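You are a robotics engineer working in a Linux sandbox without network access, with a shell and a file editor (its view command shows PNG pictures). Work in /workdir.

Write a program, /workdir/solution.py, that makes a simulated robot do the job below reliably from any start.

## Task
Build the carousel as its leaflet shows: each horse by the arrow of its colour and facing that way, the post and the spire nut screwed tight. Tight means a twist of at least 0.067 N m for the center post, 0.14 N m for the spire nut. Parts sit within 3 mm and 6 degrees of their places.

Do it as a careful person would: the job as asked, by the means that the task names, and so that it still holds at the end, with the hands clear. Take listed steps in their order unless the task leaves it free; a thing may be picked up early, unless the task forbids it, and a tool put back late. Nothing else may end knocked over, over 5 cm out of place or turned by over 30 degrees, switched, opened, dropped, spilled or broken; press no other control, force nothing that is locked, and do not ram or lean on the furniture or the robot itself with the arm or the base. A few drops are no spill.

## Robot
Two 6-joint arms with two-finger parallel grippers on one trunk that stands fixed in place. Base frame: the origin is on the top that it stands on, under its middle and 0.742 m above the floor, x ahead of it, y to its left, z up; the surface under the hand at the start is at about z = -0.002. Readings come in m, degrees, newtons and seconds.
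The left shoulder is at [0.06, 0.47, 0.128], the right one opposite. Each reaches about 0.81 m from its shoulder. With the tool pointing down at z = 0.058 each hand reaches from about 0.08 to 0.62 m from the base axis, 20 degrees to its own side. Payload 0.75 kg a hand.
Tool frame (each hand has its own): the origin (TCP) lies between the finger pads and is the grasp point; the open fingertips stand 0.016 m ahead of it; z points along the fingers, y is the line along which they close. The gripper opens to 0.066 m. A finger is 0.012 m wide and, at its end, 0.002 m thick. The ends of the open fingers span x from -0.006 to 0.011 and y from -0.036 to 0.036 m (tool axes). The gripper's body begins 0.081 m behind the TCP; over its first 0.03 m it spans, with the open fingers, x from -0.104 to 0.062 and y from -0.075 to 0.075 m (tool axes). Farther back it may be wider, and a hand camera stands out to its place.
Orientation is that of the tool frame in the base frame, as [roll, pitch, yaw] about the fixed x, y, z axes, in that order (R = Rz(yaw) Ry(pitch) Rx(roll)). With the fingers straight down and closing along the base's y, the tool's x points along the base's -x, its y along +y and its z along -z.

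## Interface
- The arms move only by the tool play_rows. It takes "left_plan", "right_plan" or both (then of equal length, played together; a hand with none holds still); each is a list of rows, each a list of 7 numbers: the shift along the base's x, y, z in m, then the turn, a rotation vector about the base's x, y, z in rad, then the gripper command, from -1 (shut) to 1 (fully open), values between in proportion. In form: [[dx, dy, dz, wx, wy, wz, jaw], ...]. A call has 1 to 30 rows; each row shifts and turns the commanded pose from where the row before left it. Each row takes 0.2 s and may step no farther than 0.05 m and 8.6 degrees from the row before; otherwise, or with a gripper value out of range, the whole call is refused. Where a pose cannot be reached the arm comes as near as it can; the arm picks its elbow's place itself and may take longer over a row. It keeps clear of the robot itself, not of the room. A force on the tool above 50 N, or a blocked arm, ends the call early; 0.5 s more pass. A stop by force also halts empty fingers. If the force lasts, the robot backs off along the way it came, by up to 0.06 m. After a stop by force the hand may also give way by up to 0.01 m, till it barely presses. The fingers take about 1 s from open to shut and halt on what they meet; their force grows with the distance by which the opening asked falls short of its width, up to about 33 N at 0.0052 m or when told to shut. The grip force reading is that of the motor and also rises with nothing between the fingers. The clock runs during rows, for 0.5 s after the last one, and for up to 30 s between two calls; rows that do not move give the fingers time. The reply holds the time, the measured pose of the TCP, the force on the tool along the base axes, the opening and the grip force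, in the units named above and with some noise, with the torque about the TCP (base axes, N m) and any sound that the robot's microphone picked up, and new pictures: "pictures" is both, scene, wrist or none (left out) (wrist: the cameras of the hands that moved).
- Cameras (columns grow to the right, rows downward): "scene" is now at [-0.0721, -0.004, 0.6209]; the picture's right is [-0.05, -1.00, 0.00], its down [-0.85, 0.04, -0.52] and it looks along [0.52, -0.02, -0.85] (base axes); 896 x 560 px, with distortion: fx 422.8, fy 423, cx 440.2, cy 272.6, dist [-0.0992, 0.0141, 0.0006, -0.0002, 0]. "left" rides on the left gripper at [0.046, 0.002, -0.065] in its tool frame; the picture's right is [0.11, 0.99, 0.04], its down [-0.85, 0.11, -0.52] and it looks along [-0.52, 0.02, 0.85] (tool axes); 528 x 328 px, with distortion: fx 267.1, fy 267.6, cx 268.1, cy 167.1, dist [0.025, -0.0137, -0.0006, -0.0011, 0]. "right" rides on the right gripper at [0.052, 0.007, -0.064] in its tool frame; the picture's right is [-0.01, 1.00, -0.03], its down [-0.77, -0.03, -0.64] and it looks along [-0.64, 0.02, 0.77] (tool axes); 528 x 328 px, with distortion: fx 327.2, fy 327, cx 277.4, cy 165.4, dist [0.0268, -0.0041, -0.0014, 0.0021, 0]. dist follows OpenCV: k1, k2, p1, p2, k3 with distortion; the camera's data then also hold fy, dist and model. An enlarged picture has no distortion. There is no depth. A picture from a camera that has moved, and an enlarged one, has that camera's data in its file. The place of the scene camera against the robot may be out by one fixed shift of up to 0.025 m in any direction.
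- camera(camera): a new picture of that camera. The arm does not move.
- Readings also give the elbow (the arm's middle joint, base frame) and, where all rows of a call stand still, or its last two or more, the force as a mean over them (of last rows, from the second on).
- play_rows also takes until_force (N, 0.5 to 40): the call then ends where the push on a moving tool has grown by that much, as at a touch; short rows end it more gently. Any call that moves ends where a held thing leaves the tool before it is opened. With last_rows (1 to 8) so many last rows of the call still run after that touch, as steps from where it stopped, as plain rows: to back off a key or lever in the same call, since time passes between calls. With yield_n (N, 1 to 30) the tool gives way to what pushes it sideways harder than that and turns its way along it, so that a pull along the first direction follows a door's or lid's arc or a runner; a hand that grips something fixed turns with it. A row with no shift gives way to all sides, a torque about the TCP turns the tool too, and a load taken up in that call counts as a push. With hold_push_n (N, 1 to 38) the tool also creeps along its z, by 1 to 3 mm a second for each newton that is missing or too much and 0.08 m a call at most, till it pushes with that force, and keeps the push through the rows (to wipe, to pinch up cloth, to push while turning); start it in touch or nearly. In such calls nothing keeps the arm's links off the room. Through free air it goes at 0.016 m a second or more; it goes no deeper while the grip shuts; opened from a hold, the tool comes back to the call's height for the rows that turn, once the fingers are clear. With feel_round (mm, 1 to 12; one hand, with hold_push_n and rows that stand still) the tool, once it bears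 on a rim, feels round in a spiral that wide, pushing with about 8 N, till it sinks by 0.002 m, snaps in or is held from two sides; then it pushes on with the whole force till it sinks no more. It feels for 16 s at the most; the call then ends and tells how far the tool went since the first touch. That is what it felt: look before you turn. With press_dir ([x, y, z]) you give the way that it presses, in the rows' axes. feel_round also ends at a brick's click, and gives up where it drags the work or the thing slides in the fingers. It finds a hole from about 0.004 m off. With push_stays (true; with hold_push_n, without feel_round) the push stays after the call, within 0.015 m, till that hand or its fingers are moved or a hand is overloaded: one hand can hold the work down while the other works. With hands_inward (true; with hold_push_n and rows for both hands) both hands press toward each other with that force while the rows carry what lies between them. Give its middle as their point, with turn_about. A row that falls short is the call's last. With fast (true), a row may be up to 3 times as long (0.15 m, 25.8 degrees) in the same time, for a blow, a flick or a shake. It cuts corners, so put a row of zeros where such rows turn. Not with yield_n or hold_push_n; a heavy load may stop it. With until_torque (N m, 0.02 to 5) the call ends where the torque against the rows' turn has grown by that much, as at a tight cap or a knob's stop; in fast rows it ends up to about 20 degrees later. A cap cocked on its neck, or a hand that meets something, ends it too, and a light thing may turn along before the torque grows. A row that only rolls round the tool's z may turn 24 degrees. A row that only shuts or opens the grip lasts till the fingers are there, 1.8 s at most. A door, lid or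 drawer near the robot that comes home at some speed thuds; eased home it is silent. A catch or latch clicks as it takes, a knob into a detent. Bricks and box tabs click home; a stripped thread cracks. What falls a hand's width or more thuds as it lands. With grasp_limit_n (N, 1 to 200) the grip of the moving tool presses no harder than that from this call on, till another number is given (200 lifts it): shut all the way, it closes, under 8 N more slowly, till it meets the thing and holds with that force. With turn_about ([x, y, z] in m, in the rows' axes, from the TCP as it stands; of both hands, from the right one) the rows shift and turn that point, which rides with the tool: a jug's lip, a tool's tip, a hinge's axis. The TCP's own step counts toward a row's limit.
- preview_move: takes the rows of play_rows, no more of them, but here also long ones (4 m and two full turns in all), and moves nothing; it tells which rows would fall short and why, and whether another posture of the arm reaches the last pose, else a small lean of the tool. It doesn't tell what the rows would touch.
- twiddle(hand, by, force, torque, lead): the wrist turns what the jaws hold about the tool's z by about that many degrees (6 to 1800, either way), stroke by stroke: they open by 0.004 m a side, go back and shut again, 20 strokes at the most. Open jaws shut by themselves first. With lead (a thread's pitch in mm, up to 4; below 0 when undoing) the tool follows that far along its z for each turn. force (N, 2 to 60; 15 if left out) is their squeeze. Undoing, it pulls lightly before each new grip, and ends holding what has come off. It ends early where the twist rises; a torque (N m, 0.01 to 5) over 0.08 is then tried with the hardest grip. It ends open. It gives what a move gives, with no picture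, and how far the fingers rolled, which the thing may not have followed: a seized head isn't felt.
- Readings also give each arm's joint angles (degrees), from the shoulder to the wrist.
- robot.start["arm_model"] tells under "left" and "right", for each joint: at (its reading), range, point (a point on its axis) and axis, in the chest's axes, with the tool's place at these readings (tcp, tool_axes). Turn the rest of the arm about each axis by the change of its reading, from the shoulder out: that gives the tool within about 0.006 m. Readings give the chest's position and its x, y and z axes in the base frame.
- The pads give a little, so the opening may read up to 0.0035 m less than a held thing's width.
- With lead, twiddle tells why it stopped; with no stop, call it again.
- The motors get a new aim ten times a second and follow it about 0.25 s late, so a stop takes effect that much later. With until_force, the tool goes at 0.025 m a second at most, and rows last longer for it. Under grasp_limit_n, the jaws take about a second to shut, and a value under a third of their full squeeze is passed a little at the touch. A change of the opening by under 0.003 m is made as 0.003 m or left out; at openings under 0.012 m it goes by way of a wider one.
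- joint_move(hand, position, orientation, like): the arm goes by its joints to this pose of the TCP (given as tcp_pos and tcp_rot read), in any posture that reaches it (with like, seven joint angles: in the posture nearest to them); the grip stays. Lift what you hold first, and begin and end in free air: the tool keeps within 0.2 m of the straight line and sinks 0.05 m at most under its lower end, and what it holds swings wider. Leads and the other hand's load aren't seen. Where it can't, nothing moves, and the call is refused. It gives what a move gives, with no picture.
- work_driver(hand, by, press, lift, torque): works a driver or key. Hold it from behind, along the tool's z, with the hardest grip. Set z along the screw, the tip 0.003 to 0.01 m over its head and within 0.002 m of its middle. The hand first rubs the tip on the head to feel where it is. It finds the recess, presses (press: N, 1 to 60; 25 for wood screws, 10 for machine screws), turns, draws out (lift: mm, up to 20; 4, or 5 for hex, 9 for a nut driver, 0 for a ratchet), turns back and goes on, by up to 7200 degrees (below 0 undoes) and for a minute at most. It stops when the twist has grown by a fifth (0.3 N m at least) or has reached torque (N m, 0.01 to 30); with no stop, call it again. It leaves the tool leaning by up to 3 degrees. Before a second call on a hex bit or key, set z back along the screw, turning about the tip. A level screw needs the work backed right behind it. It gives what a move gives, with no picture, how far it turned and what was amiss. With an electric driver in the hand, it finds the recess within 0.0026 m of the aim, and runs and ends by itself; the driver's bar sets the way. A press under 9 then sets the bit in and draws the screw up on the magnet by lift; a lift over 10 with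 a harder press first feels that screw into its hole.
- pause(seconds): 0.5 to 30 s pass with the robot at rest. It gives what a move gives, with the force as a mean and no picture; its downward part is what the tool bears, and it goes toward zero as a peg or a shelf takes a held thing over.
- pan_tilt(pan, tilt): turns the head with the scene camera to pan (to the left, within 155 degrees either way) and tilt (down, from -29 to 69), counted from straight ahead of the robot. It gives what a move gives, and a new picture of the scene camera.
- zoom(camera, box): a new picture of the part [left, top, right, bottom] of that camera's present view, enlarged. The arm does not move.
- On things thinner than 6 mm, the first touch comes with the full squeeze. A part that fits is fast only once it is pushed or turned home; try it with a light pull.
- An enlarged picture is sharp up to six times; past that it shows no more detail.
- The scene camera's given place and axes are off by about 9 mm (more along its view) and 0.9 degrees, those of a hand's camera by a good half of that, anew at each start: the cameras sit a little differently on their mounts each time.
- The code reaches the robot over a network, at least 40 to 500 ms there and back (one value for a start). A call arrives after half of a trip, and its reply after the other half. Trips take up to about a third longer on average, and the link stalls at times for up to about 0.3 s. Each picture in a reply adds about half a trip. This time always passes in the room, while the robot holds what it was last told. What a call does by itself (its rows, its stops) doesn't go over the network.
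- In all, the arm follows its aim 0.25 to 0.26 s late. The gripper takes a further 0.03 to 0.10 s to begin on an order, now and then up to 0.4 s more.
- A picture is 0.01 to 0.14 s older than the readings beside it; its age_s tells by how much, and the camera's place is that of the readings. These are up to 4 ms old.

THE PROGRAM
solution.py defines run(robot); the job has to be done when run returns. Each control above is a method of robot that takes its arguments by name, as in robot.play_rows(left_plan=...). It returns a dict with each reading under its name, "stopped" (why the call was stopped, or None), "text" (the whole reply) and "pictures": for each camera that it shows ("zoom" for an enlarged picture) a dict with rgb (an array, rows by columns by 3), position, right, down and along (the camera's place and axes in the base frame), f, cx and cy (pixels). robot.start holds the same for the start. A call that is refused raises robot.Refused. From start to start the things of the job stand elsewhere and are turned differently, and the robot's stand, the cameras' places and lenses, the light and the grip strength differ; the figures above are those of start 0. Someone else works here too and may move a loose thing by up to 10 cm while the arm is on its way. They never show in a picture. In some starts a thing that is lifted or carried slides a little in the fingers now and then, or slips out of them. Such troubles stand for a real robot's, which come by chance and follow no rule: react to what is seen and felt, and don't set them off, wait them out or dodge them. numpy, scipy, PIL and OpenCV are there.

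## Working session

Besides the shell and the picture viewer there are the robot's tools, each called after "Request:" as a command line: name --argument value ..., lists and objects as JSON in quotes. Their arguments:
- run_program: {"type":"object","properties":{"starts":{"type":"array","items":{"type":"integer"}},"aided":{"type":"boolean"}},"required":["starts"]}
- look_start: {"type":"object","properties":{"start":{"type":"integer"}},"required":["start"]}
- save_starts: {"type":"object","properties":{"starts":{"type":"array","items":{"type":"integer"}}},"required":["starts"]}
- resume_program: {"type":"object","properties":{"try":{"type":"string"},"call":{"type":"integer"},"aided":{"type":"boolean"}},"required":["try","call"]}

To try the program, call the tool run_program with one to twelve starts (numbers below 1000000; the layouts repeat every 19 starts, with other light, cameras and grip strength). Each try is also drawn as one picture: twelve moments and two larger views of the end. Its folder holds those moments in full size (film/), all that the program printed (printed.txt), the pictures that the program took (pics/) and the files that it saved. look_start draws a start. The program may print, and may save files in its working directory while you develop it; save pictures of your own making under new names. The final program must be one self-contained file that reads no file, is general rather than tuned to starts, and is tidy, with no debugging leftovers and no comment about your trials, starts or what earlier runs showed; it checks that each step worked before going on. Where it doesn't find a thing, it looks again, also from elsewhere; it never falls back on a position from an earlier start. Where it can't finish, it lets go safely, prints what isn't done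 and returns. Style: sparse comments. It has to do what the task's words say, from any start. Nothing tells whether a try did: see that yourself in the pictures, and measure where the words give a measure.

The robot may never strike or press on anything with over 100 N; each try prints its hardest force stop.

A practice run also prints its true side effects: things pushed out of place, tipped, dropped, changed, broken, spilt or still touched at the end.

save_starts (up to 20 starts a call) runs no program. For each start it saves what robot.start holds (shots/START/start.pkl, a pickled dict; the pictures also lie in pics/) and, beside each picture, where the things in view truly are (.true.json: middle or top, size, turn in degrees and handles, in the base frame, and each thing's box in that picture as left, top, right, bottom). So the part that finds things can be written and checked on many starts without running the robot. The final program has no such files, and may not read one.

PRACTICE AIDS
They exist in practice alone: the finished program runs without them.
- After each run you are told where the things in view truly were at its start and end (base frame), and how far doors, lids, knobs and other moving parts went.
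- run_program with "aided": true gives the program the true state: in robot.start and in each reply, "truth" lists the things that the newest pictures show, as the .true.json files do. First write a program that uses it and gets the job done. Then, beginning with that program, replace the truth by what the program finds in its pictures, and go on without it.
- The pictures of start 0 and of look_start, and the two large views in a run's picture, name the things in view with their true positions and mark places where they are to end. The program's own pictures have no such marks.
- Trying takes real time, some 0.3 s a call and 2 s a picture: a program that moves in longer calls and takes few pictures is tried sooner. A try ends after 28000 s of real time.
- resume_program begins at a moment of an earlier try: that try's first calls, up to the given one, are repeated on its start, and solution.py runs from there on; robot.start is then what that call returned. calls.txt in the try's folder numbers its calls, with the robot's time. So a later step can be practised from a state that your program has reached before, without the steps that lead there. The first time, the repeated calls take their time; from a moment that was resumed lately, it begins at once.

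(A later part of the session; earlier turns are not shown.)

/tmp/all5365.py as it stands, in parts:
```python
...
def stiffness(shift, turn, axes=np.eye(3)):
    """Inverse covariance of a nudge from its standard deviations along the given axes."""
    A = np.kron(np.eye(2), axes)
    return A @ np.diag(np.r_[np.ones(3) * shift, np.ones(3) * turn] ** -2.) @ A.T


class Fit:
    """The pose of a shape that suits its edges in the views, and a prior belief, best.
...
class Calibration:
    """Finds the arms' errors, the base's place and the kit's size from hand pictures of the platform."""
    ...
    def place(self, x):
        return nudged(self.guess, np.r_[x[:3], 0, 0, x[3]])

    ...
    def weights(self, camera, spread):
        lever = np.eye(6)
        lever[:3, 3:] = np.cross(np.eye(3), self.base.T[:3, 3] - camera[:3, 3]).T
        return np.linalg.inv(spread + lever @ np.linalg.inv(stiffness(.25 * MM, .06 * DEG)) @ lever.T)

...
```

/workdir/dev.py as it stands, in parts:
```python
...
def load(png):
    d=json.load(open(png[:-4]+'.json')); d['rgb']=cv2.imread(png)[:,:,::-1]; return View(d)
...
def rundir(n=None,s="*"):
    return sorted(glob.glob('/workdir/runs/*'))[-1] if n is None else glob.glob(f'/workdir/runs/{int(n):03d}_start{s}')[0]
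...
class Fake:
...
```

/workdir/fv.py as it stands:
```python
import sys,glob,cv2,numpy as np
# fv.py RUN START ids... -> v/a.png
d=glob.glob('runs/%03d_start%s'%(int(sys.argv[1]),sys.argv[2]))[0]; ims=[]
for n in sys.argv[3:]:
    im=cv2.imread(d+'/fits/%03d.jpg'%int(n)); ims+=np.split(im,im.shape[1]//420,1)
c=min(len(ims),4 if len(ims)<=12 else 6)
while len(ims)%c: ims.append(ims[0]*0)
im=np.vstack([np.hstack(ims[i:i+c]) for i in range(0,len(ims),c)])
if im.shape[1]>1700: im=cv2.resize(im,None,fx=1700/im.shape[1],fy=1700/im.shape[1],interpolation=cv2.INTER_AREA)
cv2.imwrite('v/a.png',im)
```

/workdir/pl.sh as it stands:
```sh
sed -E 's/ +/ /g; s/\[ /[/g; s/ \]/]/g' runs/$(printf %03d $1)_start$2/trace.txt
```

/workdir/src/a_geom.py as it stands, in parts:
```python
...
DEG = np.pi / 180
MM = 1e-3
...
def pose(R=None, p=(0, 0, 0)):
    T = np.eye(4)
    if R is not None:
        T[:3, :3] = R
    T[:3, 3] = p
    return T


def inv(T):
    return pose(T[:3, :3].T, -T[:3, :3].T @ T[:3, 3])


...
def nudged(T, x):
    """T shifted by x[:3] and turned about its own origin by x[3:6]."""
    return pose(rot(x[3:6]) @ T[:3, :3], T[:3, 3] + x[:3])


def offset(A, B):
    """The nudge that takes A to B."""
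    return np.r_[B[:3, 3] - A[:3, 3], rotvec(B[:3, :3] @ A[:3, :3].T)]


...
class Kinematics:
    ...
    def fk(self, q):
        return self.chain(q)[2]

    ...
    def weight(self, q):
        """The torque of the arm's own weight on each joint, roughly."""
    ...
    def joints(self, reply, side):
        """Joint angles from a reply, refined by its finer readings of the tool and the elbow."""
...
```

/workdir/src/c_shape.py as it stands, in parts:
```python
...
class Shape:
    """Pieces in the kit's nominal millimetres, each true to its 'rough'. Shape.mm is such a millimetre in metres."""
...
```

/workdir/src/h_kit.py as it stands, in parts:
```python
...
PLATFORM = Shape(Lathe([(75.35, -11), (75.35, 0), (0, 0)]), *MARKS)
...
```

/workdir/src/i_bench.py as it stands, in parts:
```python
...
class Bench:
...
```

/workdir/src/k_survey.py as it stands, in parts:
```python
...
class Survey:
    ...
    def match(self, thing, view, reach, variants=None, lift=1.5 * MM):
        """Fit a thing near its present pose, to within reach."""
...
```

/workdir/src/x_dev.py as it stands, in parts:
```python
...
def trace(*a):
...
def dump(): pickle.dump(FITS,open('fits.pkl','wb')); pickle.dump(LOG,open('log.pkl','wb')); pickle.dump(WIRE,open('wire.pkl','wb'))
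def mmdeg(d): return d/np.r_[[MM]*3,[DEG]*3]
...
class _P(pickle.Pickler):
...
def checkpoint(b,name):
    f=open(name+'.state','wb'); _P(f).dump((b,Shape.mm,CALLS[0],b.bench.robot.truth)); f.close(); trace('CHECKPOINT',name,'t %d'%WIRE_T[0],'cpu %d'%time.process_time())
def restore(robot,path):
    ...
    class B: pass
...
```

```bash
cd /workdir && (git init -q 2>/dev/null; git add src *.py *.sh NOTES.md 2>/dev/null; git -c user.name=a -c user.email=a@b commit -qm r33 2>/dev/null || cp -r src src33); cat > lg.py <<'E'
import sys,re,glob
# lg.py RUN START [from_call to_call]: compact log
f=glob.glob('/workdir/runs/%03d_start%s/trace.txt'%(int(sys.argv[1]),sys.argv[2]))[0]; a,b=(map(int,sys.argv[3:5]) if len(sys.argv)>3 else (0,1e9)); out=''
r=lambda s,d=1:' '.join(('%.*f'%(d,float(x))).replace('0.','.',1) if abs(float(x))<1 else '%.*f'%(d,float(x)) for x in s.split())
for l in open(f):
    m=re.match(r'c(\d+) +(.*)',re.sub(' +',' ',l))
    if not m or not a<=int(m[1])<=b: continue
    t=m[2]; B=re.findall(r'\[(.*?)\]',t); k=t.split()[0]
    if k in('suggest','cal','seated','arrows'): continue
    if k in('gauge','marks','locate','match','spun'):
        F=B[0].split(); sh=[float(x) for x in F[1:-2]]; S='/'.join('%d'%(x*100) for x in sh)
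    if k=='gauge': d=[float(x) for x in B[1].split()]; out+=' g%s %s(%s)%s'%(F[0],S,r(B[2]),(' t'+t.split()[-1] if float(t.split()[-1])>1.5 else '')+(' R%d'%max(map(abs,d[3:])) if max(map(abs,d[3:]))>3 else ''))
    elif k=='marks': d=[float(x) for x in B[1].split()]; out+=' m%s %s(%s)'%(F[0],S,r(B[1])) if min(x for x in sh+[1] if x>0)<.55 or max(map(abs,d))>2 else ''
    elif k=='match': out+=' M:%s%s %s'%(t.split()[1],F[0],S) if sh[0]<.55 else ''
    elif k=='spun': out+=' s%s/%s'%(S,t.split()[-2]) if sh[0]>float(t.split()[-2])+.05 else ''
    elif k=='locate': out+=' loc%s %s(%s)'%(F[0],S,r(B[1],0))
    elif k=='turn': out+=' '+t.split()[-3].replace('0.','.')
    elif k=='gap': out+=' gap'+t.split()[1]
    elif k=='CHECKPOINT': out+=' ==c%s %s'%(m[1],t[11:])
    else: out+='\nc%s %s'%(m[1],t[:400])
print(out)
E
python3 lg.py 33 33 70 2000
```

```text
 M:green#39 54 M:drum#42 27 M:drum#43 32
c77 COMPARE scale 0.999 base -8,-2,3/1; disc 2,-3,0/0; canopy 1,-6,1/0; rack 0,-1,-4/-0; green 0,-1,-3/-0; pink -1,-2,-3/0; black -1,-2,-3/0; yellow 1,-2,-4/-0; blue 1,-2,-4/0; white 1,-1,-4/0; holder 2,0,-6/-1; post 2,1,-5/0; drum 1,-0,-1/0; collar 2,-3,2/0; nut 3,0,-2/0; leaflet -258,24,-11/107 ==c77 seen t 188 cpu 36
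c82 plan post 0.01 right lean 0  loc#51 80/75(2 0 -2 0 -0 0) gap14.9 m#53 86/71/26(.1 -.0 -.0) g#54 5/67/86(1.6 -1.3 18.4) t1.8 m#55 86/66/30(.0 -.0 -.0) g#56 6/65/82(-.7 1.0 6.4) m#57 86/68/27(.0 -.0 .0) g#58 5/78/80(.4 1.0 9.6) m#59 87/68/27(.0 -.0 -.0) g#60 2/80/80(.1 .7 10.0) m#61 86/68/25(.0 -.1 .0) g#62 2/76/84(.3 1.7 9.8) m#63 87/68/24(-.0 -.0 -.0) g#64 4/81/83(.3 1.4 9.9) m#65 87/68/24(.0 -.0 -.0) g#66 3/75/84(1.0 1.5 9.8) m#67 87/69/28(.0 -.0 -.0) g#68 3/78/84(.7 2.6 9.6) m#69 86/67/25(.0 -.0 .0) g#70 3/76/82(1.1 1.5 9.7) m#71 86/68/28(.0 -.0 .0) g#72 3/76/85(1.4 2.4 9.5) m#73 87/66/27(.0 -.0 -.0) g#74 4/78/84(-.1 2.0 9.9) m#75 87/68/24(.0 -.0 -.0) g#76 4/75/80(.9 .7 9.8) m#77 86/67/28(-.0 -.0 .0) g#78 3/75/84(1.3 1.9 9.6)
c175 MISHAP the post doesn't go in
c184 plan post 0.00 right lean 0  m#83 87/70/26(.1 -.0 .0) g#84 3/70/80(1.2 -.4 18.1) m#85 87/67/28(.1 -.0 -.0) g#86 3/78/81(-.8 1.6 9.9) m#87 87/66/28(.0 -.0 .0) g#88 2/80/81(.1 .6 10.2) t1.6 m#89 86/68/31(.0 -.0 -.0) g#90 3/78/82(.1 1.1 9.9) m#91 86/67/31(.0 -.0 .0) g#92 4/77/81(.1 1.6 9.9) m#93 86/67/31(.0 -.0 -.0) g#94 3/77/83(-.3 1.6 10.2) m#95 87/68/32(.0 -.0 .0) g#96 2/77/83(1.0 1.5 10.0) m#97 87/68/30(.0 -.0 -.0) g#98 4/74/83(1.5 2.5 9.9) m#99 87/67/30(.0 -.0 -.0) g#100 1/77/82(.6 1.0 9.9) m#101 86/67/31(.0 -.0 .0) g#102 2/76/82(.8 1.5 10.0) m#103 86/68/28(-.0 -.0 -.0) g#104 2/76/83(-.0 2.7 10.2) m#105 87/65/31(.0 -.0 .0) g#106 4/77/80(.3 1.0 10.0) m#107 87/66/27(.0 -.0 .0) g#108 3/76/84(.4 2.3 10.0)
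c270 MISHAP the post doesn't go in
c278 plan post 0.00 right lean 0  m#112 88/72/23(.1 -.1 .0) g#113 76/70/66(.7 -2.3 16.9) m#114 87/69/28(.1 -.0 .0) g#115 78/80/15(-.3 -.2 4.6) t2.2 g#117 93/84(-.1 -.1 -.7) m#118 90/72/14(-.1 .5 .2) g#119 91/81/6(.2 -.1 -1.6)
c299 strokes 0.60 1 [ 0. 0. 300. 150.] g#122 90/67/81(.1 .1 3.9) .02 m#123 90/72(-1.5 -3.0 1.1) g#124 94/82(-.0 .0 2.9) .04 g#126 96/85(-.1 .0 2.4) .03 g#128 95/86(-.0 .0 1.8) .06 g#130 95/85(-.0 -.0 1.3) .06 g#132 95/85(-.0 .0 .7) .03 .07 .02 .02 .01 .01 .10 .07 .25
c374 screwed [3.86 2.94 2.36 1.76 1.28 0.69] ==c374 post t 744 cpu 66
c382 plan green horse 0.03 right lean 0  loc#146 63/22(2 6 1 -1 -1 -0) gap2.4 g#149 56/62/64(-1.8 -5.0 23.9) m#150 85/67/16(.1 -.1 -.0) g#151 38/56/15(-.0 -.8 5.0) t2.6 g#153 61/60(-.1 .3 4.1) g#155 59/69(-.4 -.1 .5) g#157 65/67/68(-.3 -.1 .5) ==c421 green t 839 cpu 75
c431 plan pink horse 0.00 right lean 0  loc#164 66/10(4 10 0 0 -2 -1) gap2.7 g#167 54/57/61(-1.4 -4.3 24.3) t2.0 g#169 50/56/66(-.1 -.4 4.7) t1.6 g#171 51/56(.1 -.2 -.1) g#173 64/56/56(-.1 .2 -.0) ==c466 pink t 934 cpu 85
c474 plan black horse 0.00 right lean 0  loc#179 70/16(3 8 0 -0 -1 -1) gap2.4 g#182 53/62/51(-2.7 .6 25.8) t2.0 g#184 53/56/49(.1 .7 5.2) g#186 55/56(-.1 .4 .6) t1.6 g#188 60/57/59(-.5 .2 -.1) ==c507 black t 1022 cpu 95
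c516 plan yellow horse 0.02 right lean 0  loc#195 65/23(2 4 2 -1 -1 -0) gap2.7 g#198 50/56/48(-1.2 -1.2 25.1) t2.9 g#200 50/56/52(-.0 .2 4.6) g#202 51/56(.1 .2 .1) g#204 47/56/53(-.1 .1 -.2) ==c551 yellow t 1113 cpu 104
c561 plan blue horse 0.11 right lean 10  loc#211 60/18(3 7 0 1 -0 -1) gap2.4 m#213 90/66/11(-.0 .1 -.1) g#214 33/51/62(.5 -.6 28.3) t2.0 m#215 88/66/31(-.0 -.1 .0) g#216 27/55/53(-.7 1.5 11.6) t2.5 m#217 89/65/42(.0 -.0 -.0) g#218 19/54/57(1.1 2.2 11.8) m#219 90/66/40(.0 -.0 -.0) g#220 27/54/59(.8 .4 11.7) m#221 88/66/49(.0 -.1 -.0) g#222 27/56/56(2.1 2.6 11.6) m#223 90/66/39(.0 -.1 -.0) g#224 31/51/57(.8 2.5 11.7) m#225 90/66/47(.0 -.0 .0) g#226 17/56/57(2.2 2.4 11.7) m#227 88/66/42(.1 -.0 -.0) g#228 23/53/57(1.5 2.6 11.8) m#229 88/68/41(.0 -.0 .0) g#230 19/55/61(.8 2.1 12.1) m#231 87/68/8(.0 .1 -.0) g#232 21/60/57(2.5 1.4 11.6) m#233 87/68/36(.0 -.1 -.0) g#234 27/59/55(2.4 3.3 11.6) m#235 86/68/41(.0 -.0 .0) g#236 15/57/56(2.2 2.4 11.9) m#237 89/67/39(-.0 -.0 -.0) g#238 20/59/56(2.2 2.1 11.9)
c663 MISHAP the blue horse doesn't go in
c671 plan blue horse 2.30 right lean 10  m#242 89/68/39(-.1 .0 -.1) g#243 30/54/56(3.9 1.6 22.4) m#244 90/66/30(.1 -.1 .1) g#245 34/48/51(-.7 2.2 12.1) t2.5 m#246 89/66/38(.0 -.0 -.1) g#247 17/54/61(1.9 .8 11.8) R3 m#248 88/67/44(.0 -.0 -.0) g#249 19/59/57(3.6 3.0 12.1) m#250 88/67/42(.1 -.0 .0) g#251 17/56/57(2.3 1.9 12.1) m#252 87/68/38(.1 -.0 .1) g#253 23/55/61(1.6 1.9 12.3) m#254 89/67/35(.0 -.0 -.1) g#255 27/57/59(2.3 3.3 12.3) m#256 89/68/30(.0 -.0 .0) g#257 24/55/59(.6 2.1 12.2) m#258 90/68/35(.0 -.0 .1) g#259 22/55/62(1.3 1.9 12.4) m#260 90/68/28(.0 -.1 -.0) g#261 23/57/62(1.8 2.0 12.3) m#262 89/68/25(.0 -.0 -.0) g#263 25/54/55(.7 3.4 12.5) m#264 89/68/28(.0 -.0 -.0) g#265 21/56/59(1.6 1.8 12.3) m#266 83/69/28(-.0 -.0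 -.0) g#267 18/57/56(2.2 3.1 12.3)
c760 MISHAP the blue horse doesn't go in
c768 plan blue horse 3.08 right lean 10 relay m#270 96/32(3.1 -.3 -.1) m#271 95/34/86(-.1 -1.5 .0) g#272 62/53/18(-1.2 3.0 27.4) t4.2 m#273 95/39/19(.2 .5 -.0) g#274 12/56/14(-1.9 -4.9 13.8) t3.0 R4
c789 MISHAP the blue horse isn't where it should be
c800 plan blue horse 3.08 right lean 10 relay m#278 96/30(1.3 -.4 -.0) m#279 95/33/61(-.1 -.8 .0) g#280 67/50/27(-2.3 2.5 22.9) m#281 95/37/0(.5 .6 -.0) g#282 24/55/43(1.1 -1.4 16.4) t2.7 R4 m#283 95/39/0(.5 .5 -.0) g#284 70/50/66(9.8 9.4 17.4) R3 m#285 94/32/0(-.6 .0 .0) g#286 64/47/53(9.9 11.3 17.5) t4.3 R3 m#287 95/32/0(-1.7 -.7 .0) g#288 19/54/57(6.7 8.1 16.1) t2.2 m#289 94/34/0(-.4 -.3 .0) g#290 0/53/34(5.0 6.4 15.6) m#291 94/36/0(.4 .2 -.0) g#292 0/57/57(5.1 5.3 15.2) t2.2 m#293 94/35/0(.1 .4 -.0) g#294 0/59/57(5.2 5.6 14.8) m#295 93/35/0(.2 .4 -.0) g#296 0/56/53(4.8 4.3 14.1) t1.8 m#297 93/36/0(.3 .1 .0) g#298 0/57/0(5.0 4.6 13.9) m#299 93/36/0(-.0 .3 .0) g#300 0/57/0(4.4 4.8 13.7) m#301 93/36/0(.3 .4 -.0) g#302 0/59/0(4.5 4.6 13.5) m#303 93/37/0(.2 .1 -.0) g#304 0/57/0(5.2 5.6 13.6)
c927 MISHAP the blue horse doesn't go in
c937 plan blue horse 3.09 right lean 10 relay m#307 96/26(1.2 -1.3 -.0) m#308 94/35/0(-.0 -.1 .0) g#309 13/59/0(-22.8 -18.1 22.3) t8.4 R4
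c945 MISHAP the blue horse isn't where it should be
c954 plan blue horse 3.09 right lean 10 relay m#312 96/24(.2 -.8 -.0) m#313 94/35/0(.0 -.2 .0) g#314 17/59/0(-18.5 -18.0 24.8) t7.3 R5
c962 MISHAP the blue horse isn't where it should be
c965 ERROR Traceback (most recent call last):
```

```bash
cd /workdir && python3 fv.py 33 33 59 60 219 220 146 215 
```

```text
(no output)
```

View /workdir/v/a.png

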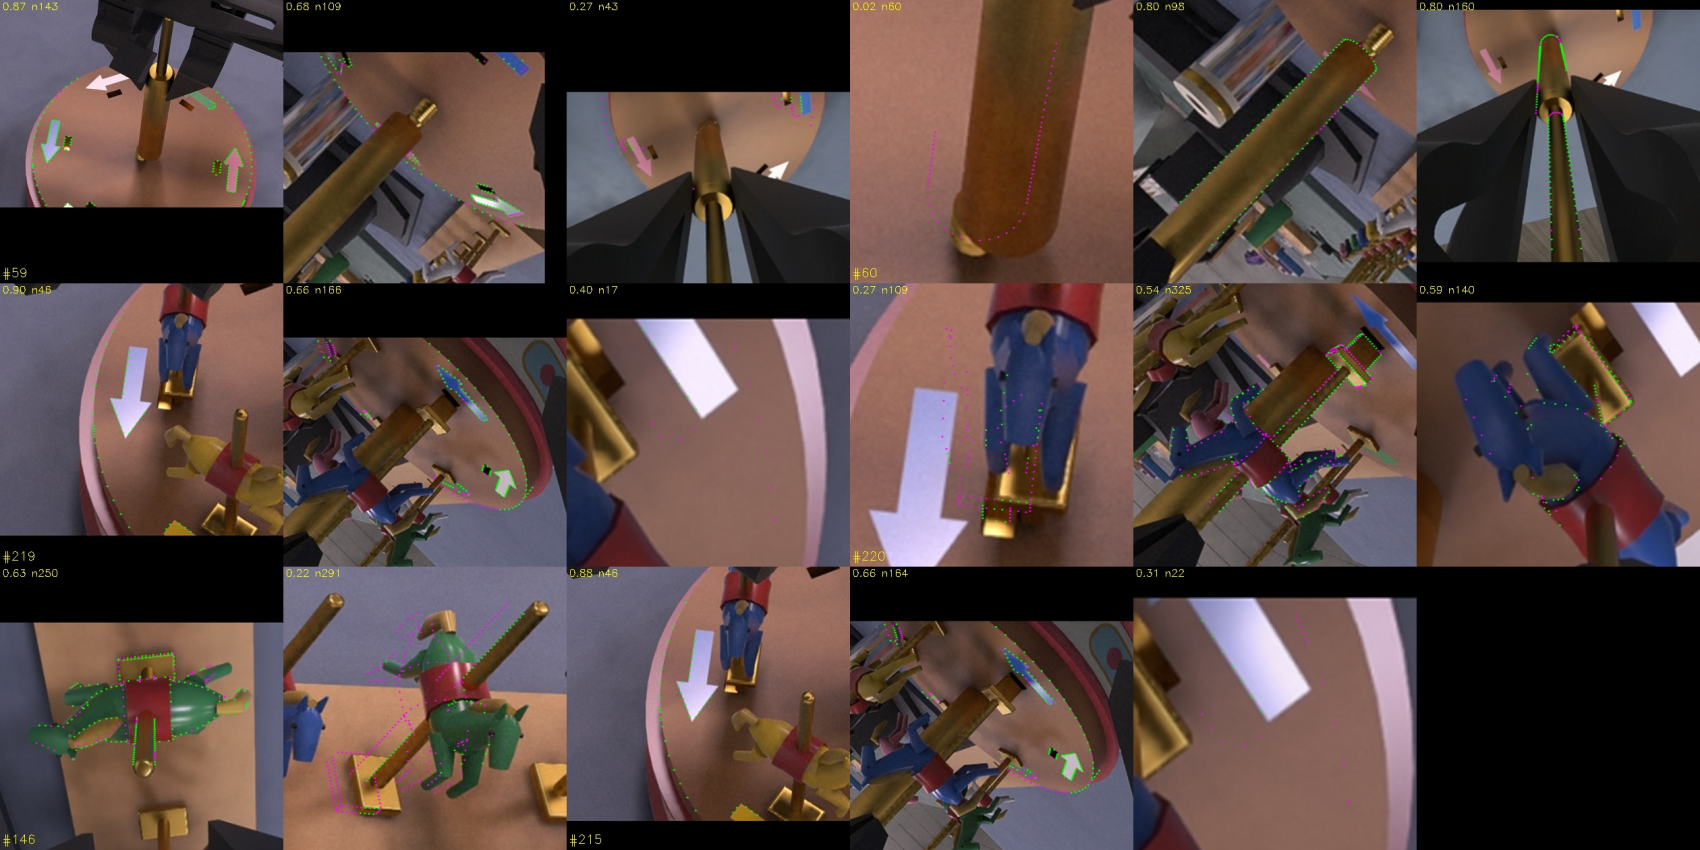

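```bash
cd /workdir && sh pl.sh 33 33 | grep " cal \|scene" | cut -c1-100; for s in 0 9 2; do python3 lg.py 33 $s | grep -o "loc#[^)]*)" | tr '\n' ' '; echo; done; sh pl.sh 33 33 | grep -m1 -B12 " cal " | cut -c1-100
```

```text
c17 cal left [#6 0.88 n310 st0] 44.35 [-4.33 -20.92 -2. 7.18 -46.02 11.86]
c20 cal left [#7 0.90 n317 st0] 33.75 [4.92 13.89 -18.45 38.13 10.94 -14.65]
c24 cal left [#8 0.91 n310 st0] 6.31 [2.35 -2.55 -2.93 -10.05 4. 3.21]
c26 cal left [#9 0.91 n320 st1] 3.12 [6.38 -3.65 5.78 -4.74 -13.41 0.93]
c28 cal left [#10 0.90 n317 st1] 2.32 [-0.51 2.94 -4.32 6.84 -1.79 -0.51]
c31 cal left [#11 0.92 n323 st1] 2.52 [2.63 -2.19 4.73 -1.25 -11.49 2.49]
c33 cal left [#12 0.92 n322 st0] 1.49 [1.26 -0.05 -1.07 -6.11 -2.35 1.77]
c35 cal left [#13 0.91 n309 st0] 1.41 [-0.32 0.08 -0.12 3.19 -11.87 6.25]
c37 cal left [#14 0.93 n328 st0] 1.54 [-0.56 -0.65 -1.03 9.28 -13.09 4.93]
c41 cal right [#15 0.88 n292 st0] 31.19 [-3.42 -5.58 -1.27 10.13 12.26 4.56]
c44 cal right [#16 0.93 n309 st0] 14.45 [20.42 -1.02 -7.33 2.11 -18.9 -35.9]
c46 cal right [#17 0.93 n325 st0] 3.43 [3.59 -3.19 1.33 16.53 -4.85 -1.58]
c48 cal right [#18 0.92 n322 st1] 2.38 [-0.55 -3.78 -1.74 23.03 2.28 9.41]
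c50 cal right [#19 0.92 n324 st2] 2.04 [-5.63 -1.1 -0.11 8.8 31.22 18.89]
c52 cal right [#20 0.92 n325 st0] 1.67 [-1.59 -0.13 -0.57 16.75 -1.18 4.]
c54 cal right [#21 0.94 n320 st0] 1.76 [1.41 0. 0.64 -7.06 -7.02 -2.39]
c56 cal right [#22 0.91 n316 st1] 1.37 [0.89 2.75 0.62 9.18 -16.78 -1.59]
c58 cal right [#23 0.92 n322 st0] 1.39 [0.73 0.02 -0.36 15.22 -14.92 0.2]
c60 scene [#24 0.92 n323 st0] [9.34 14.13 3.65 0.01 0.02 -0.52] 0.97
c60 CHECKPOINT cal t 188 cpu 18
loc#49 66/74(-2 -2 -1 0 -1 0) loc#144 67/66(-3 -2 2 -0 0 0) loc#161 75/65(-3 -2 1 -0 0 0) loc#176 64/66(-3 -1 2 -0 0 0) loc#192 66/64(-5 -2 2 0 -0 -0) loc#207 69/46(-1 -0 1 0 -0 2) loc#223 57/21(-5 -0 1 1 1 -0) loc#239 81/88(-4 -1 1 0 -0 0) loc#256 52/77(-0 -1 -0 0 0 0) loc#281 77/78(-2 -1 -0 0 -0 0) loc#302 89/87(-3 0 0 -0 0 -0) loc#319 69/72(-4 -0 1 -0 -1 0) 
loc#49 82/13(-2 2 5 -1 -0 0) loc#102 53/13(10 -0 1 0 0 -2) loc#126 57/69(-1 3 1 0 -0 1) loc#146 67/60(0 3 1 0 -0 0) loc#162 66/63(-0 3 2 0 -0 -0) loc#179 69/63(-3 1 5 0 -0 1) loc#194 68/16(3 -4 2 1 1 2) 
loc#49 82/88(0 0 2 0 -1 0) loc#114 59/0(2 5 1 2 0 0) loc#133 49/63(-1 3 2 2 -0 0) loc#154 64/11(-9 4 2 3 -1 1) loc#176 56/55(1 2 2 1 -0 0) loc#197 60/59(2 4 1 2 -0 0) loc#215 61/0(2 0 1 -0 0 -1) loc#235 62/65(1 2 2 2 -0 1) loc#255 83/77(-1 -1 -1 -0 -0 0) loc#276 67/78(-3 -1 -1 0 0 -0) loc#303 71/5(-10 7 -3 1 1 -0) loc#330 81/0(-3 2 1 -0 0 -0) 
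c10 suggest base 0.56 [173.98 -69.82 21.59]
c11 match base [#1 0.91 n330 st0] [190.53 -71.63 41.39] yaw 18
c11 arrows [3 4 3 3 1 2] [1.08 2.21 1.71 1.12 0.56 0.72] 3
c11 suggest disc 0.61 [239.11 159.64 3.92]
c12 match disc [#2 0.82 n215 st0] [237.35 155.01 -7.58] yaw 2
c12 suggest canopy 0.72 [398.67 340.29 5.55]
c13 match canopy [#3 0.80 n162 st0] [402.56 343.95 -14.07] yaw -0
c13 suggest rack 0.56 [239.01 -368.76 4.76]
c14 match rack [#4 0.84 n222 st0] [236.03 -355.72 -4.77] yaw 85
c14 suggest holder 0.67 [6.97 -130.69 10.84]
c15 match holder [#5 0.91 n203 st0] [9.36 -127.6 -5.9] yaw 68
c17 cal left [#6 0.88 n310 st0] 44.35 [-4.33 -20.92 -2. 7.18 -46.02 11.86]
```

```bash
cd /workdir && cat >> dev.py <<'E'
import re
def fits(n,s):
    d=rundir(n,s); F=pickle.load(open(d+'/fits.pkl','rb'))
    for l in open(d+'/trace.txt'):
        m=re.match(r'c(\d+) +(.*?) \[#(\d+)',l)
        if m and int(m[3]) in F: F[int(m[3])].update(call=int(m[1]),tag=m[2])
    return F
def views(f):
    out=[]; Shape.mm=f['mm']
    for d in f['views']:
        v=object.__new__(View); v.__dict__.update(d); v.rgb=cv2.imdecode(d['rgb'],1)[:,:,::-1].copy(); out.append(v)
    return out
def wire(n,s): return pickle.load(open(rundir(n,s)+'/wire.pkl','rb'))
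E
cat > t.py <<'E'
from dev import *
D={}
for n,s in ((30,11),(30,14),(32,0),(33,0),(33,33),(33,9),(33,2)):
    F,W=fits(n,s),wire(n,s); b=Bench(Fake(s)); S=[]
    for k,f in F.items():
        if f.get('tag','').startswith('cal '):
            i=int('right' in f['tag']); arm=b.arms[i]; v=views(f)[0]
            reps=[r for _,_,r in W[:f['call']] if arm.side+'_tcp_pos' in r]; read=arm.kin.joints(reps[-1],arm.side); prev=arm.kin.joints(reps[-2],arm.side)
            fit=Fit(PLATFORM,f['T'],[v],stiffness(.02,.1),MM); seen=inv(v.T)@fit.T; seen[:3,3]*=MM/Shape.mm
            S.append(dict(i=i,read=read,prev=prev,seen=seen,spread=fit.spread,cam=v.T,T=fit.T,bracket=arm.bracket,told=v.told))
    D[n,s]=S
pickle.dump(D,open('cals.pkl','wb'))
E
python3 t.py; cat > t3.py <<'E'
from dev import *
D=pickle.load(open('cals.pkl','rb'))
def run(S,s,extra,show=False):
    b=Bench(Fake(s)); T0=S[-1]['T']; b.things['base'].T=T0; c=Calibration(b); E=len(extra)*6
    sp=np.r_[Calibration.SPREAD,np.tile(np.concatenate([np.ones(6)*w for f,w in extra]+[[]]),2)]
    for e in S: e['L']=np.linalg.cholesky(c.weights(e['cam'],e['spread'])).T; e['w']=b.arms[e['i']].kin.weight(e['read']); e['F']=np.reshape([f(e) for f,w in extra],(-1,6))
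    def miss(x,e):
        a=x[5+18*e['i']:][:18]; y=x[41+E*e['i']:][:E].reshape(-1,6); k=b.arms[e['i']].kin
        return offset(c.place(x),k.fk(e['read']+a[6:12]+a[12:]*e['w']+(y*e['F']).sum(0))@nudged(e['bracket'],a[:6])@pose(e['seen'][:3,:3],e['seen'][:3,3]*(1+x[4])))
    r=least_squares(lambda u:np.r_[u,np.concatenate([e['L']@miss(u*sp,e) for e in S])],np.zeros(len(sp)),method='lm'); x=r.x*sp
    if show:
        for e in S: print(e['i'],(e['read']/DEG).round(),e['w'],mmdeg(miss(x,e)).round(1))
        for i in (0,1): a=x[5+18*i:][:18]; print(mmdeg(a[:6]),a[6:12]/DEG,a[12:]/DEG,x[41+E*i:][:E]/DEG)
    return 2*r.cost
if __name__=='__main__':
  for (n,s),S in D.items():
    print(n,s,*['%s %.0f'%(k,run(S,s,ex)) for k,ex in dict(none=[],gsign=[(lambda e:np.tanh(e['w']/.1),DEG)],way=[(lambda e:np.sign(e['read']-e['prev']),.5*DEG)],lin=[(lambda e:e['read'],DEG)],sin=[(lambda e:np.sin(e['read']),DEG),(lambda e:np.cos(e['read']),DEG)]).items()],flush=True)
  run(D[33,33],33,[],True)
E
python3 t3.py | sed -E 's/ +/ /g'
```

```text
30 11 none 87 gsign 83 way 72 lin 72 sin 62
30 14 none 3295 gsign 3246 way 3133 lin 3154 sin 3116
32 0 none 39 gsign 37 way 34 lin 32 sin 29
33 0 none 43 gsign 41 way 35 lin 33 sin 30
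33 33 none 44 gsign 41 way 39 lin 41 sin 34
33 9 none 353 gsign 337 way 260 lin 262 sin 242
33 2 none 58 gsign 54 way 49 lin 45 sin 40
0 [-54. 28. 66. -38. 97. 8.] [ 0. 7.52 3.5 0.49 -0.07 -0.05] [ 0.3 0.1 0.3 0.1 -0.1 0.2]
0 [-102. -19. 123. 72. 38. 107.] [ 0. 3.1 3.99 -0.43 0.06 -0.01] [-0.1 0.1 0.6 0. 0.1 0.1]
0 [ -61. 37. 52. -37. 84. -114.] [0. 8.34 3.64 0.41 0.06 0.01] [ 0.2 -0.2 0.3 0.2 -0.3 0. ]
0 [-23. -2. 116. -64. 95. -3.] [ 0. 4.12 3.13 0.64 -0.31 -0.06] [-0.3 -0.2 0.2 -0. -0. -0. ]
0 [-104. -15. 103. 24. 82. -19.] [ 0. 3.33 3.78 -0.33 0.2 0.03] [ 0.1 0.4 -0.2 -0.1 -0.1 -0. ]
0 [ -47. -30. 128. -58. 35. -131.] [0. 2.03 4.1 0.38 0.25 0.02] [ 0. 0.2 0.1 0.1 0. -0.1]
0 [-68. -5. 116. -46. 38. -36.] [ 0. 4.49 3.82 0.26 0.27 -0.06] [ 0.2 -0. -0.2 -0.1 -0. 0. ]
0 [-85. 36. 49. 12. 99. -1.] [ 0. 8.26 3.58 -0.16 0.02 0.02] [ 0.1 -0.1 0.1 0.2 -0.2 0.1]
0 [-72. 7. 62. 13. 86. 107.] [ 0. 5.64 3.64 -0.09 0.3 0.03] [-0.4 -0.4 -0.4 0. -0.2 0.1]
1 [ 49. 22. 76. 39. 114. 22.] [ 0. 6.71 3.2 -0.44 -0.3 0.03] [ 0.3 0.1 0.3 -0.6 -0.2 0. ]
1 [ 85. -12. 122. -40. 45. -115.] [0. 3.63 3.68 0.3 0.18 0. ] [-0.1 -0.2 -0.3 -0.1 -0.5 -0. ]
1 [ 48. -33. 130. 13. 42. -146.] [ 0. 1.68 3.99 -0.17 0.44 -0.04] [ 0.2 0.3 0.2 -0.1 -0. -0.1]
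1 [ 93. -24. 117. -13. 85. 17.] [ 0. 2.31 3.66 0.19 0.09 -0.02] [-0.1 -0.2 -0.1 -0.1 -0.1 0. ]
1 [ 20. -6. 114. 56. 106. 10.] [ 0. 3.68 3.13 -0.6 -0.31 0.06] [-0.3 0.2 0.3 -0.1 0. 0. ]
1 [ 29. -36. 123. 57. 89. 48.] [ 0. 1.04 3.66 -0.62 0.08 0.05] [ 0.3 -0.2 -0. 0.1 -0.2 -0. ]
1 [ 54. 16. 47. 33. 103. 126.] [ 0. 6.13 3.27 -0.31 0.18 -0. ] [-0.2 0.2 -0.1 -0.4 0.2 -0. ]
1 [73. 14. 73. 16. 99. 76.] [ 0. 6.23 3.5 -0.14 -0.07 -0. ] [ 0.2 0.2 -0. 0.1 -0.1 -0. ]
1 [ 95. -20. 110. -2. 71. 87.] [0. 2.89 3.83 0.11 0.26 0.03] [ 0.1 -0.2 -0. 0.1 -0.1 0. ]
[-0.11 7.14 0.26 0.74 -0.01 -0.05] [ 0.66 -0.44 0.57 -0.37 1.66 -0.06] [-0. 0.01 -0.07 0.08 0. 0.02] []
[-4.68 -2.47 -4.77 0.04 -0.15 0.04] [ 1.33 -0.29 0.46 -0.56 -1.94 1.33] [ 0. 0.01 -0.12 0.13 0.03 0.1 ] []
```

```bash
cd /workdir && sed -i "s/T0=S\[-1\]\['T'\];/T0=pose(rz(yaw_of(S[-1]['T'])),S[-1]['T'][:3,3]);/; s/  run(D\[33,33\],33,\[\],True)//" t3.py && python3 t3.py; cat > t.py <<'E'
from dev import *
for n in (0,2,9,14,11,5):
    t=Fake(n).truth; k=t['carousel base']['size'][0]/160
    print(n,round(k*1000,3),*[(np.array(t[x]['size'])/k).round(1) for x in ('post holder','horse holder','center post') if x in t],(t['center post']['foot_top_z'][0]-t['carousel base']['foot_top_z'][0])/k)
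E
python3 t.py; python3 fv.py 33 0 46 47 26; sh pl.sh 33 0 | grep -m3 "match rack\|match holder"
```

```text
30 11 none 61 gsign 58 way 46 lin 52 sin 44
30 14 none 3261 gsign 3213 way 3117 lin 3171 sin 3135
32 0 none 41 gsign 39 way 35 lin 33 sin 31
33 0 none 44 gsign 42 way 36 lin 34 sin 31
33 33 none 40 gsign 38 way 36 lin 38 sin 31
33 9 none 101 gsign 93 way 83 lin 83 sin 71
33 2 none 34 gsign 32 way 28 lin 30 sin 28
0 1.025 [61.5 61.5 30.2] [276.1  61.5  18.5] [ 16.6  16.6 172.7] 5.853658536585366
2 1.0 [61. 61. 31.] [276.  61.  18.] [ 16.  16. 173.] 6.0
9 0.994 [61.4 61.4 31.2] [276.7  61.4  18.1] [ 16.1  16.1 173.1] 6.037735849056603
14 0.975 [61.5 61.5 30.8] [275.9  61.5  18.5] [ 16.4  16.4 173.3] 6.153846153846154
11 1.05 [61.9 61.9 30.5] [277.1  61.9  18.1] [ 16.2  16.2 173.3] 5.7142857142857135
5 0.994 [61.4 61.4 31.2] [276.7  61.4  18.1] [ 16.1  16.1 173.1] 6.037735849056603
c10 match rack [#4 0.82 n204 st0] [193.85 242.28 -10.45] yaw 98
c11 match holder [#5 0.89 n200 st0] [311.63 185.17 -11.31] yaw 87
c62 match rack [#27 0.82 n210 st1] [174.23 243.25 -3.98] yaw 99
```

View /workdir/v/a.png

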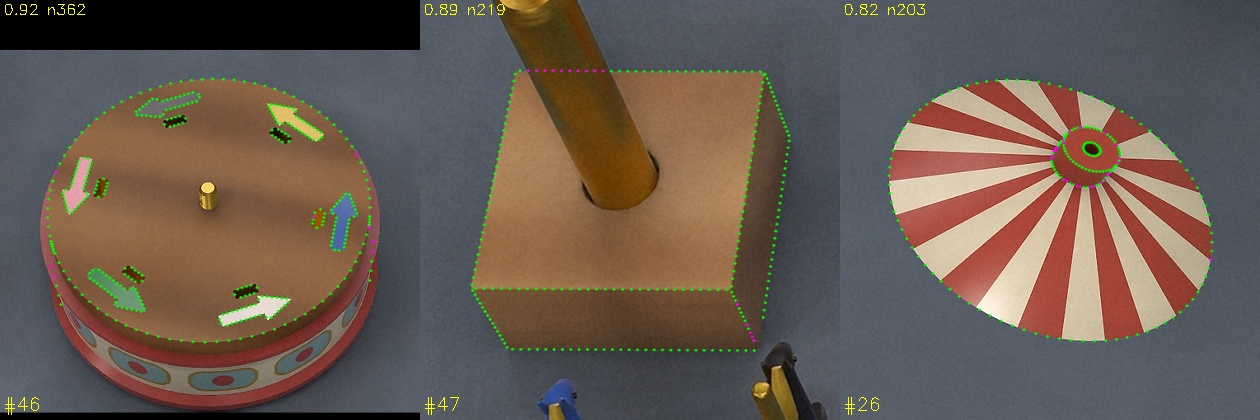

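```bash
cd /workdir && python3 -c "
from t3 import *
run(D[30,14],14,[],True); run(D[33,9],9,[],True)" | sed -E 's/ +/ /g; s/\] \[[^]]*\] \[/] [/'; sh pl.sh 30 14 | grep " cal " | cut -c1-90 | head -12
```

```text
0 [-49. 38. 73. -60. 99. -14.] [-0.5 -1.1 -0.3 0. -0.1 0.1]
0 [-101. -24. 119. 66. 49. 83.] [ 0.4 1. 1.3 0.3 -0.1 0.3]
0 [-78. 41. 40. 16. 88. 112.] [-0.5 -0.6 0.5 -0. -0.4 0.1]
0 [-103. -14. 100. 22. 91. -24.] [ 0.1 1.2 1. 0.1 -0. -0.1]
0 [-23. 0. 114. -63. 104. -7.] [ 0.4 1.2 0.8 0. -0. 0.1]
0 [-64. -4. 114. -53. 49. -37.] [ 0.5 -0.3 -1. -0. -0.1 -0. ]
0 [-106. -15. 128. 62. 66. -3.] [ 0.1 -0.2 -0.3 0. 0. -0.1]
0 [-111. -14. 120. 68. 75. 27.] [ 0.1 0.7 -0.3 0.1 0.1 -0. ]
0 [-47. -13. 106. -19. 46. 130.] [ 0.7 0.7 0.9 0.2 -0. 0.1]
1 [ 42. 24. 89. 37. 102. -32.] [ 1.6 -2.5 3.4 -1.3 -0.5 0.2]
1 [118. -23. 113. -24. 78. 112.] [ 0.1 1. 1.4 0. -0.4 0.1]
1 [104. -13. 137. -69. 59. -66.] [ 0.7 -4.4 4. 3.6 3.6 4.5]
1 [ 87. -11. 121. -36. 60. -75.] [-3.1 -5.7 0.7 2.5 -5.7 -0. ]
1 [ 82. -11. 125. -33. 44. -119.] [-0.1 2.1 -0.4 0.5 1.9 1.7]
1 [ 67. -12. 123. -6. 50. -95.] [-0.6 -7.9 0. 3.7 4.1 1.7]
1 [ 96. -9. 119. -46. 67. -85.] [-0.3 3.7 -2.5 -0.6 -0.8 -0.7]
1 [ 93. 2. 99. -38. 83. -93.] [-0.7 2.9 -1.8 -0.3 -0.8 -0.6]
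1 [ 48. -30. 132. 20. 42. -151.] [ 1. 4.7 0.4 -0.7 -0.6 -0.4]
1 [ 37. 1. 123. 57. 79. -3.] [ 0.6 2.6 -2.7 0.7 0.1 0.2]
1 [ 7. -20. 125. 68. 92. 75.] [-0.2 -0.9 2. 0.3 -0.6 -0.2]
1 [ 41. -34. 137. 58. 46. 108.] [-0. 2.4 -0.4 -0.2 -0.7 -0.3]
1 [ 56. 16. 50. 29. 105. 127.] [ 0.9 -0.1 0.4 0.3 -0.1 -0.1]
1 [ 65. 27. 51. 25. 118. 74.] [ 1.7 -1.7 0.2 0.4 -0.2 -0.1]
[ 1.82 3.56 8.84 0.41 0.38 -0.01] [-0. -0.04 -0.06 0.12 0.11 -0.03] []
[-12.19 -1.37 10.38 0. -0.04 0. ] [ 0. -0.14 -0.18 0.03 -0.74 -0.1 ] []
0 [-46. 25. 70. -53. 78. -52.] [-0.1 0.4 0.4 0.2 0.1 0.1]
0 [-84. -8. 107. 56. 62. 55.] [-0.6 -0.7 0.3 -0. 0. -0. ]
0 [-83. 34. 57. 47. 70. 135.] [-0.1 0.3 0.2 -0. 0.5 -0.1]
0 [-21. 23. 82. -69. 110. -5.] [ 0. -0.4 0.3 -0.1 0. -0.1]
0 [-71. 24. 40. -16. 92. -94.] [ 0.1 0.3 0.4 -0.3 0.2 -0.1]
0 [-68. 3. 100. -14. 54. -22.] [-0. -0.1 -0.5 -0. 0.2 -0.1]
0 [-76. -25. 130. 60. 43. 49.] [-0.3 -0.9 0.2 -0.1 0. -0.2]
0 [-80. 42. 41. 35. 103. 55.] [-0. 0.6 -0.1 -0.1 0. -0.1]
0 [-43. 9. 76. -9. 69. 120.] [ 0.4 0.5 -0.7 0. -0. 0. ]
1 [27. 11. 95. 38. 91. -1.] [-0.7 -0. -0.1 0.3 0.2 0.1]
1 [ 78. 34. 58. -43. 101. -108.] [0.4 0.1 0.2 0.2 0.3 0.2]
1 [ 86. -32. 115. -9. 73. 78.] [-0.1 0.6 0.2 0.2 0.2 0.1]
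1 [ 33. -36. 126. 36. 37. 157.] [ 0. -0.8 -0.4 -0. 0.3 0.1]
1 [ 14. 26. 65. 62. 96. 124.] [-0.4 -0.4 -0.5 0.3 0. 0.1]
1 [ -8. -32. 133. 72. 89. 47.] [-0.2 -0.1 0.2 0.3 0.2 -0. ]
1 [ 80. -22. 129. -48. 60. -34.] [ 0.4 0.3 -0.1 0.2 0.1 -0. ]
1 [102. -26. 124. -59. 82. -54.] [-0. 0.4 0.2 0.2 0.2 -0. ]
1 [ 82. 20. 88. -49. 85. -84.] [-0.1 0.3 0.2 0.2 0.5 0.1]
[-1.69 -3.02 6.6 0.08 -0.05 -0.02] [ 0. -0.02 0.14 -0.01 0.06 0.1 ] []
[-1.14 1.08 -0. -0.16 0.29 -0.02] [-0. -0.02 -0.11 0.23 0.5 0.05] []
c14 cal left [#10 0.93 n325 st0] 40.84 [4.84 -30.35 -11. 1.5 -14.04 25.88]
c17 cal left [#11 0.92 n324 st0] 37.92 [-11.02 4.28 -1.36 -27.54 23.66 8.15]
c19 cal left [#12 0.95 n302 st0] 6.29 [0.38 -3.1 4.45 -6.85 2.12 4.1]
c21 cal left [#13 0.92 n323 st0] 3.89 [0.07 -3.08 2. -3.93 -8.97 2.42]
c23 cal left [#14 0.93 n328 st0] 2.18 [-0.15 -0.62 -0.25 -4.12 5.36 -0.53]
c25 cal left [#15 0.93 n328 st0] 1.98 [-1.67 0.9 -0.65 4.37 4.87 -3.43]
c28 cal left [#16 0.92 n323 st0] 1.54 [-0.57 -0.64 0.44 -5.85 2.94 2.44]
c30 cal left [#17 0.93 n328 st0] 1.35 [-0.2 0.4 -0.65 -1.06 4.01 -1.05]
c32 cal left [#18 0.94 n331 st0] 1.71 [0.11 0.81 -1.68 -5.78 4.75 3.61]
c36 cal right [#19 0.51 n167 st0] 30.02 [3.28 -20.49 19.63 -39.43 25. -2.1]
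c38 cal right [#20 0.92 n324 st1] 15.02 [-23.01 8.84 -9.47 -29.7 15.03 76.]
c41 cal right [#21 0.34 n102 st6] 5.02 [1.28 16.63 16.04 63.93 78.06 62.98]
```

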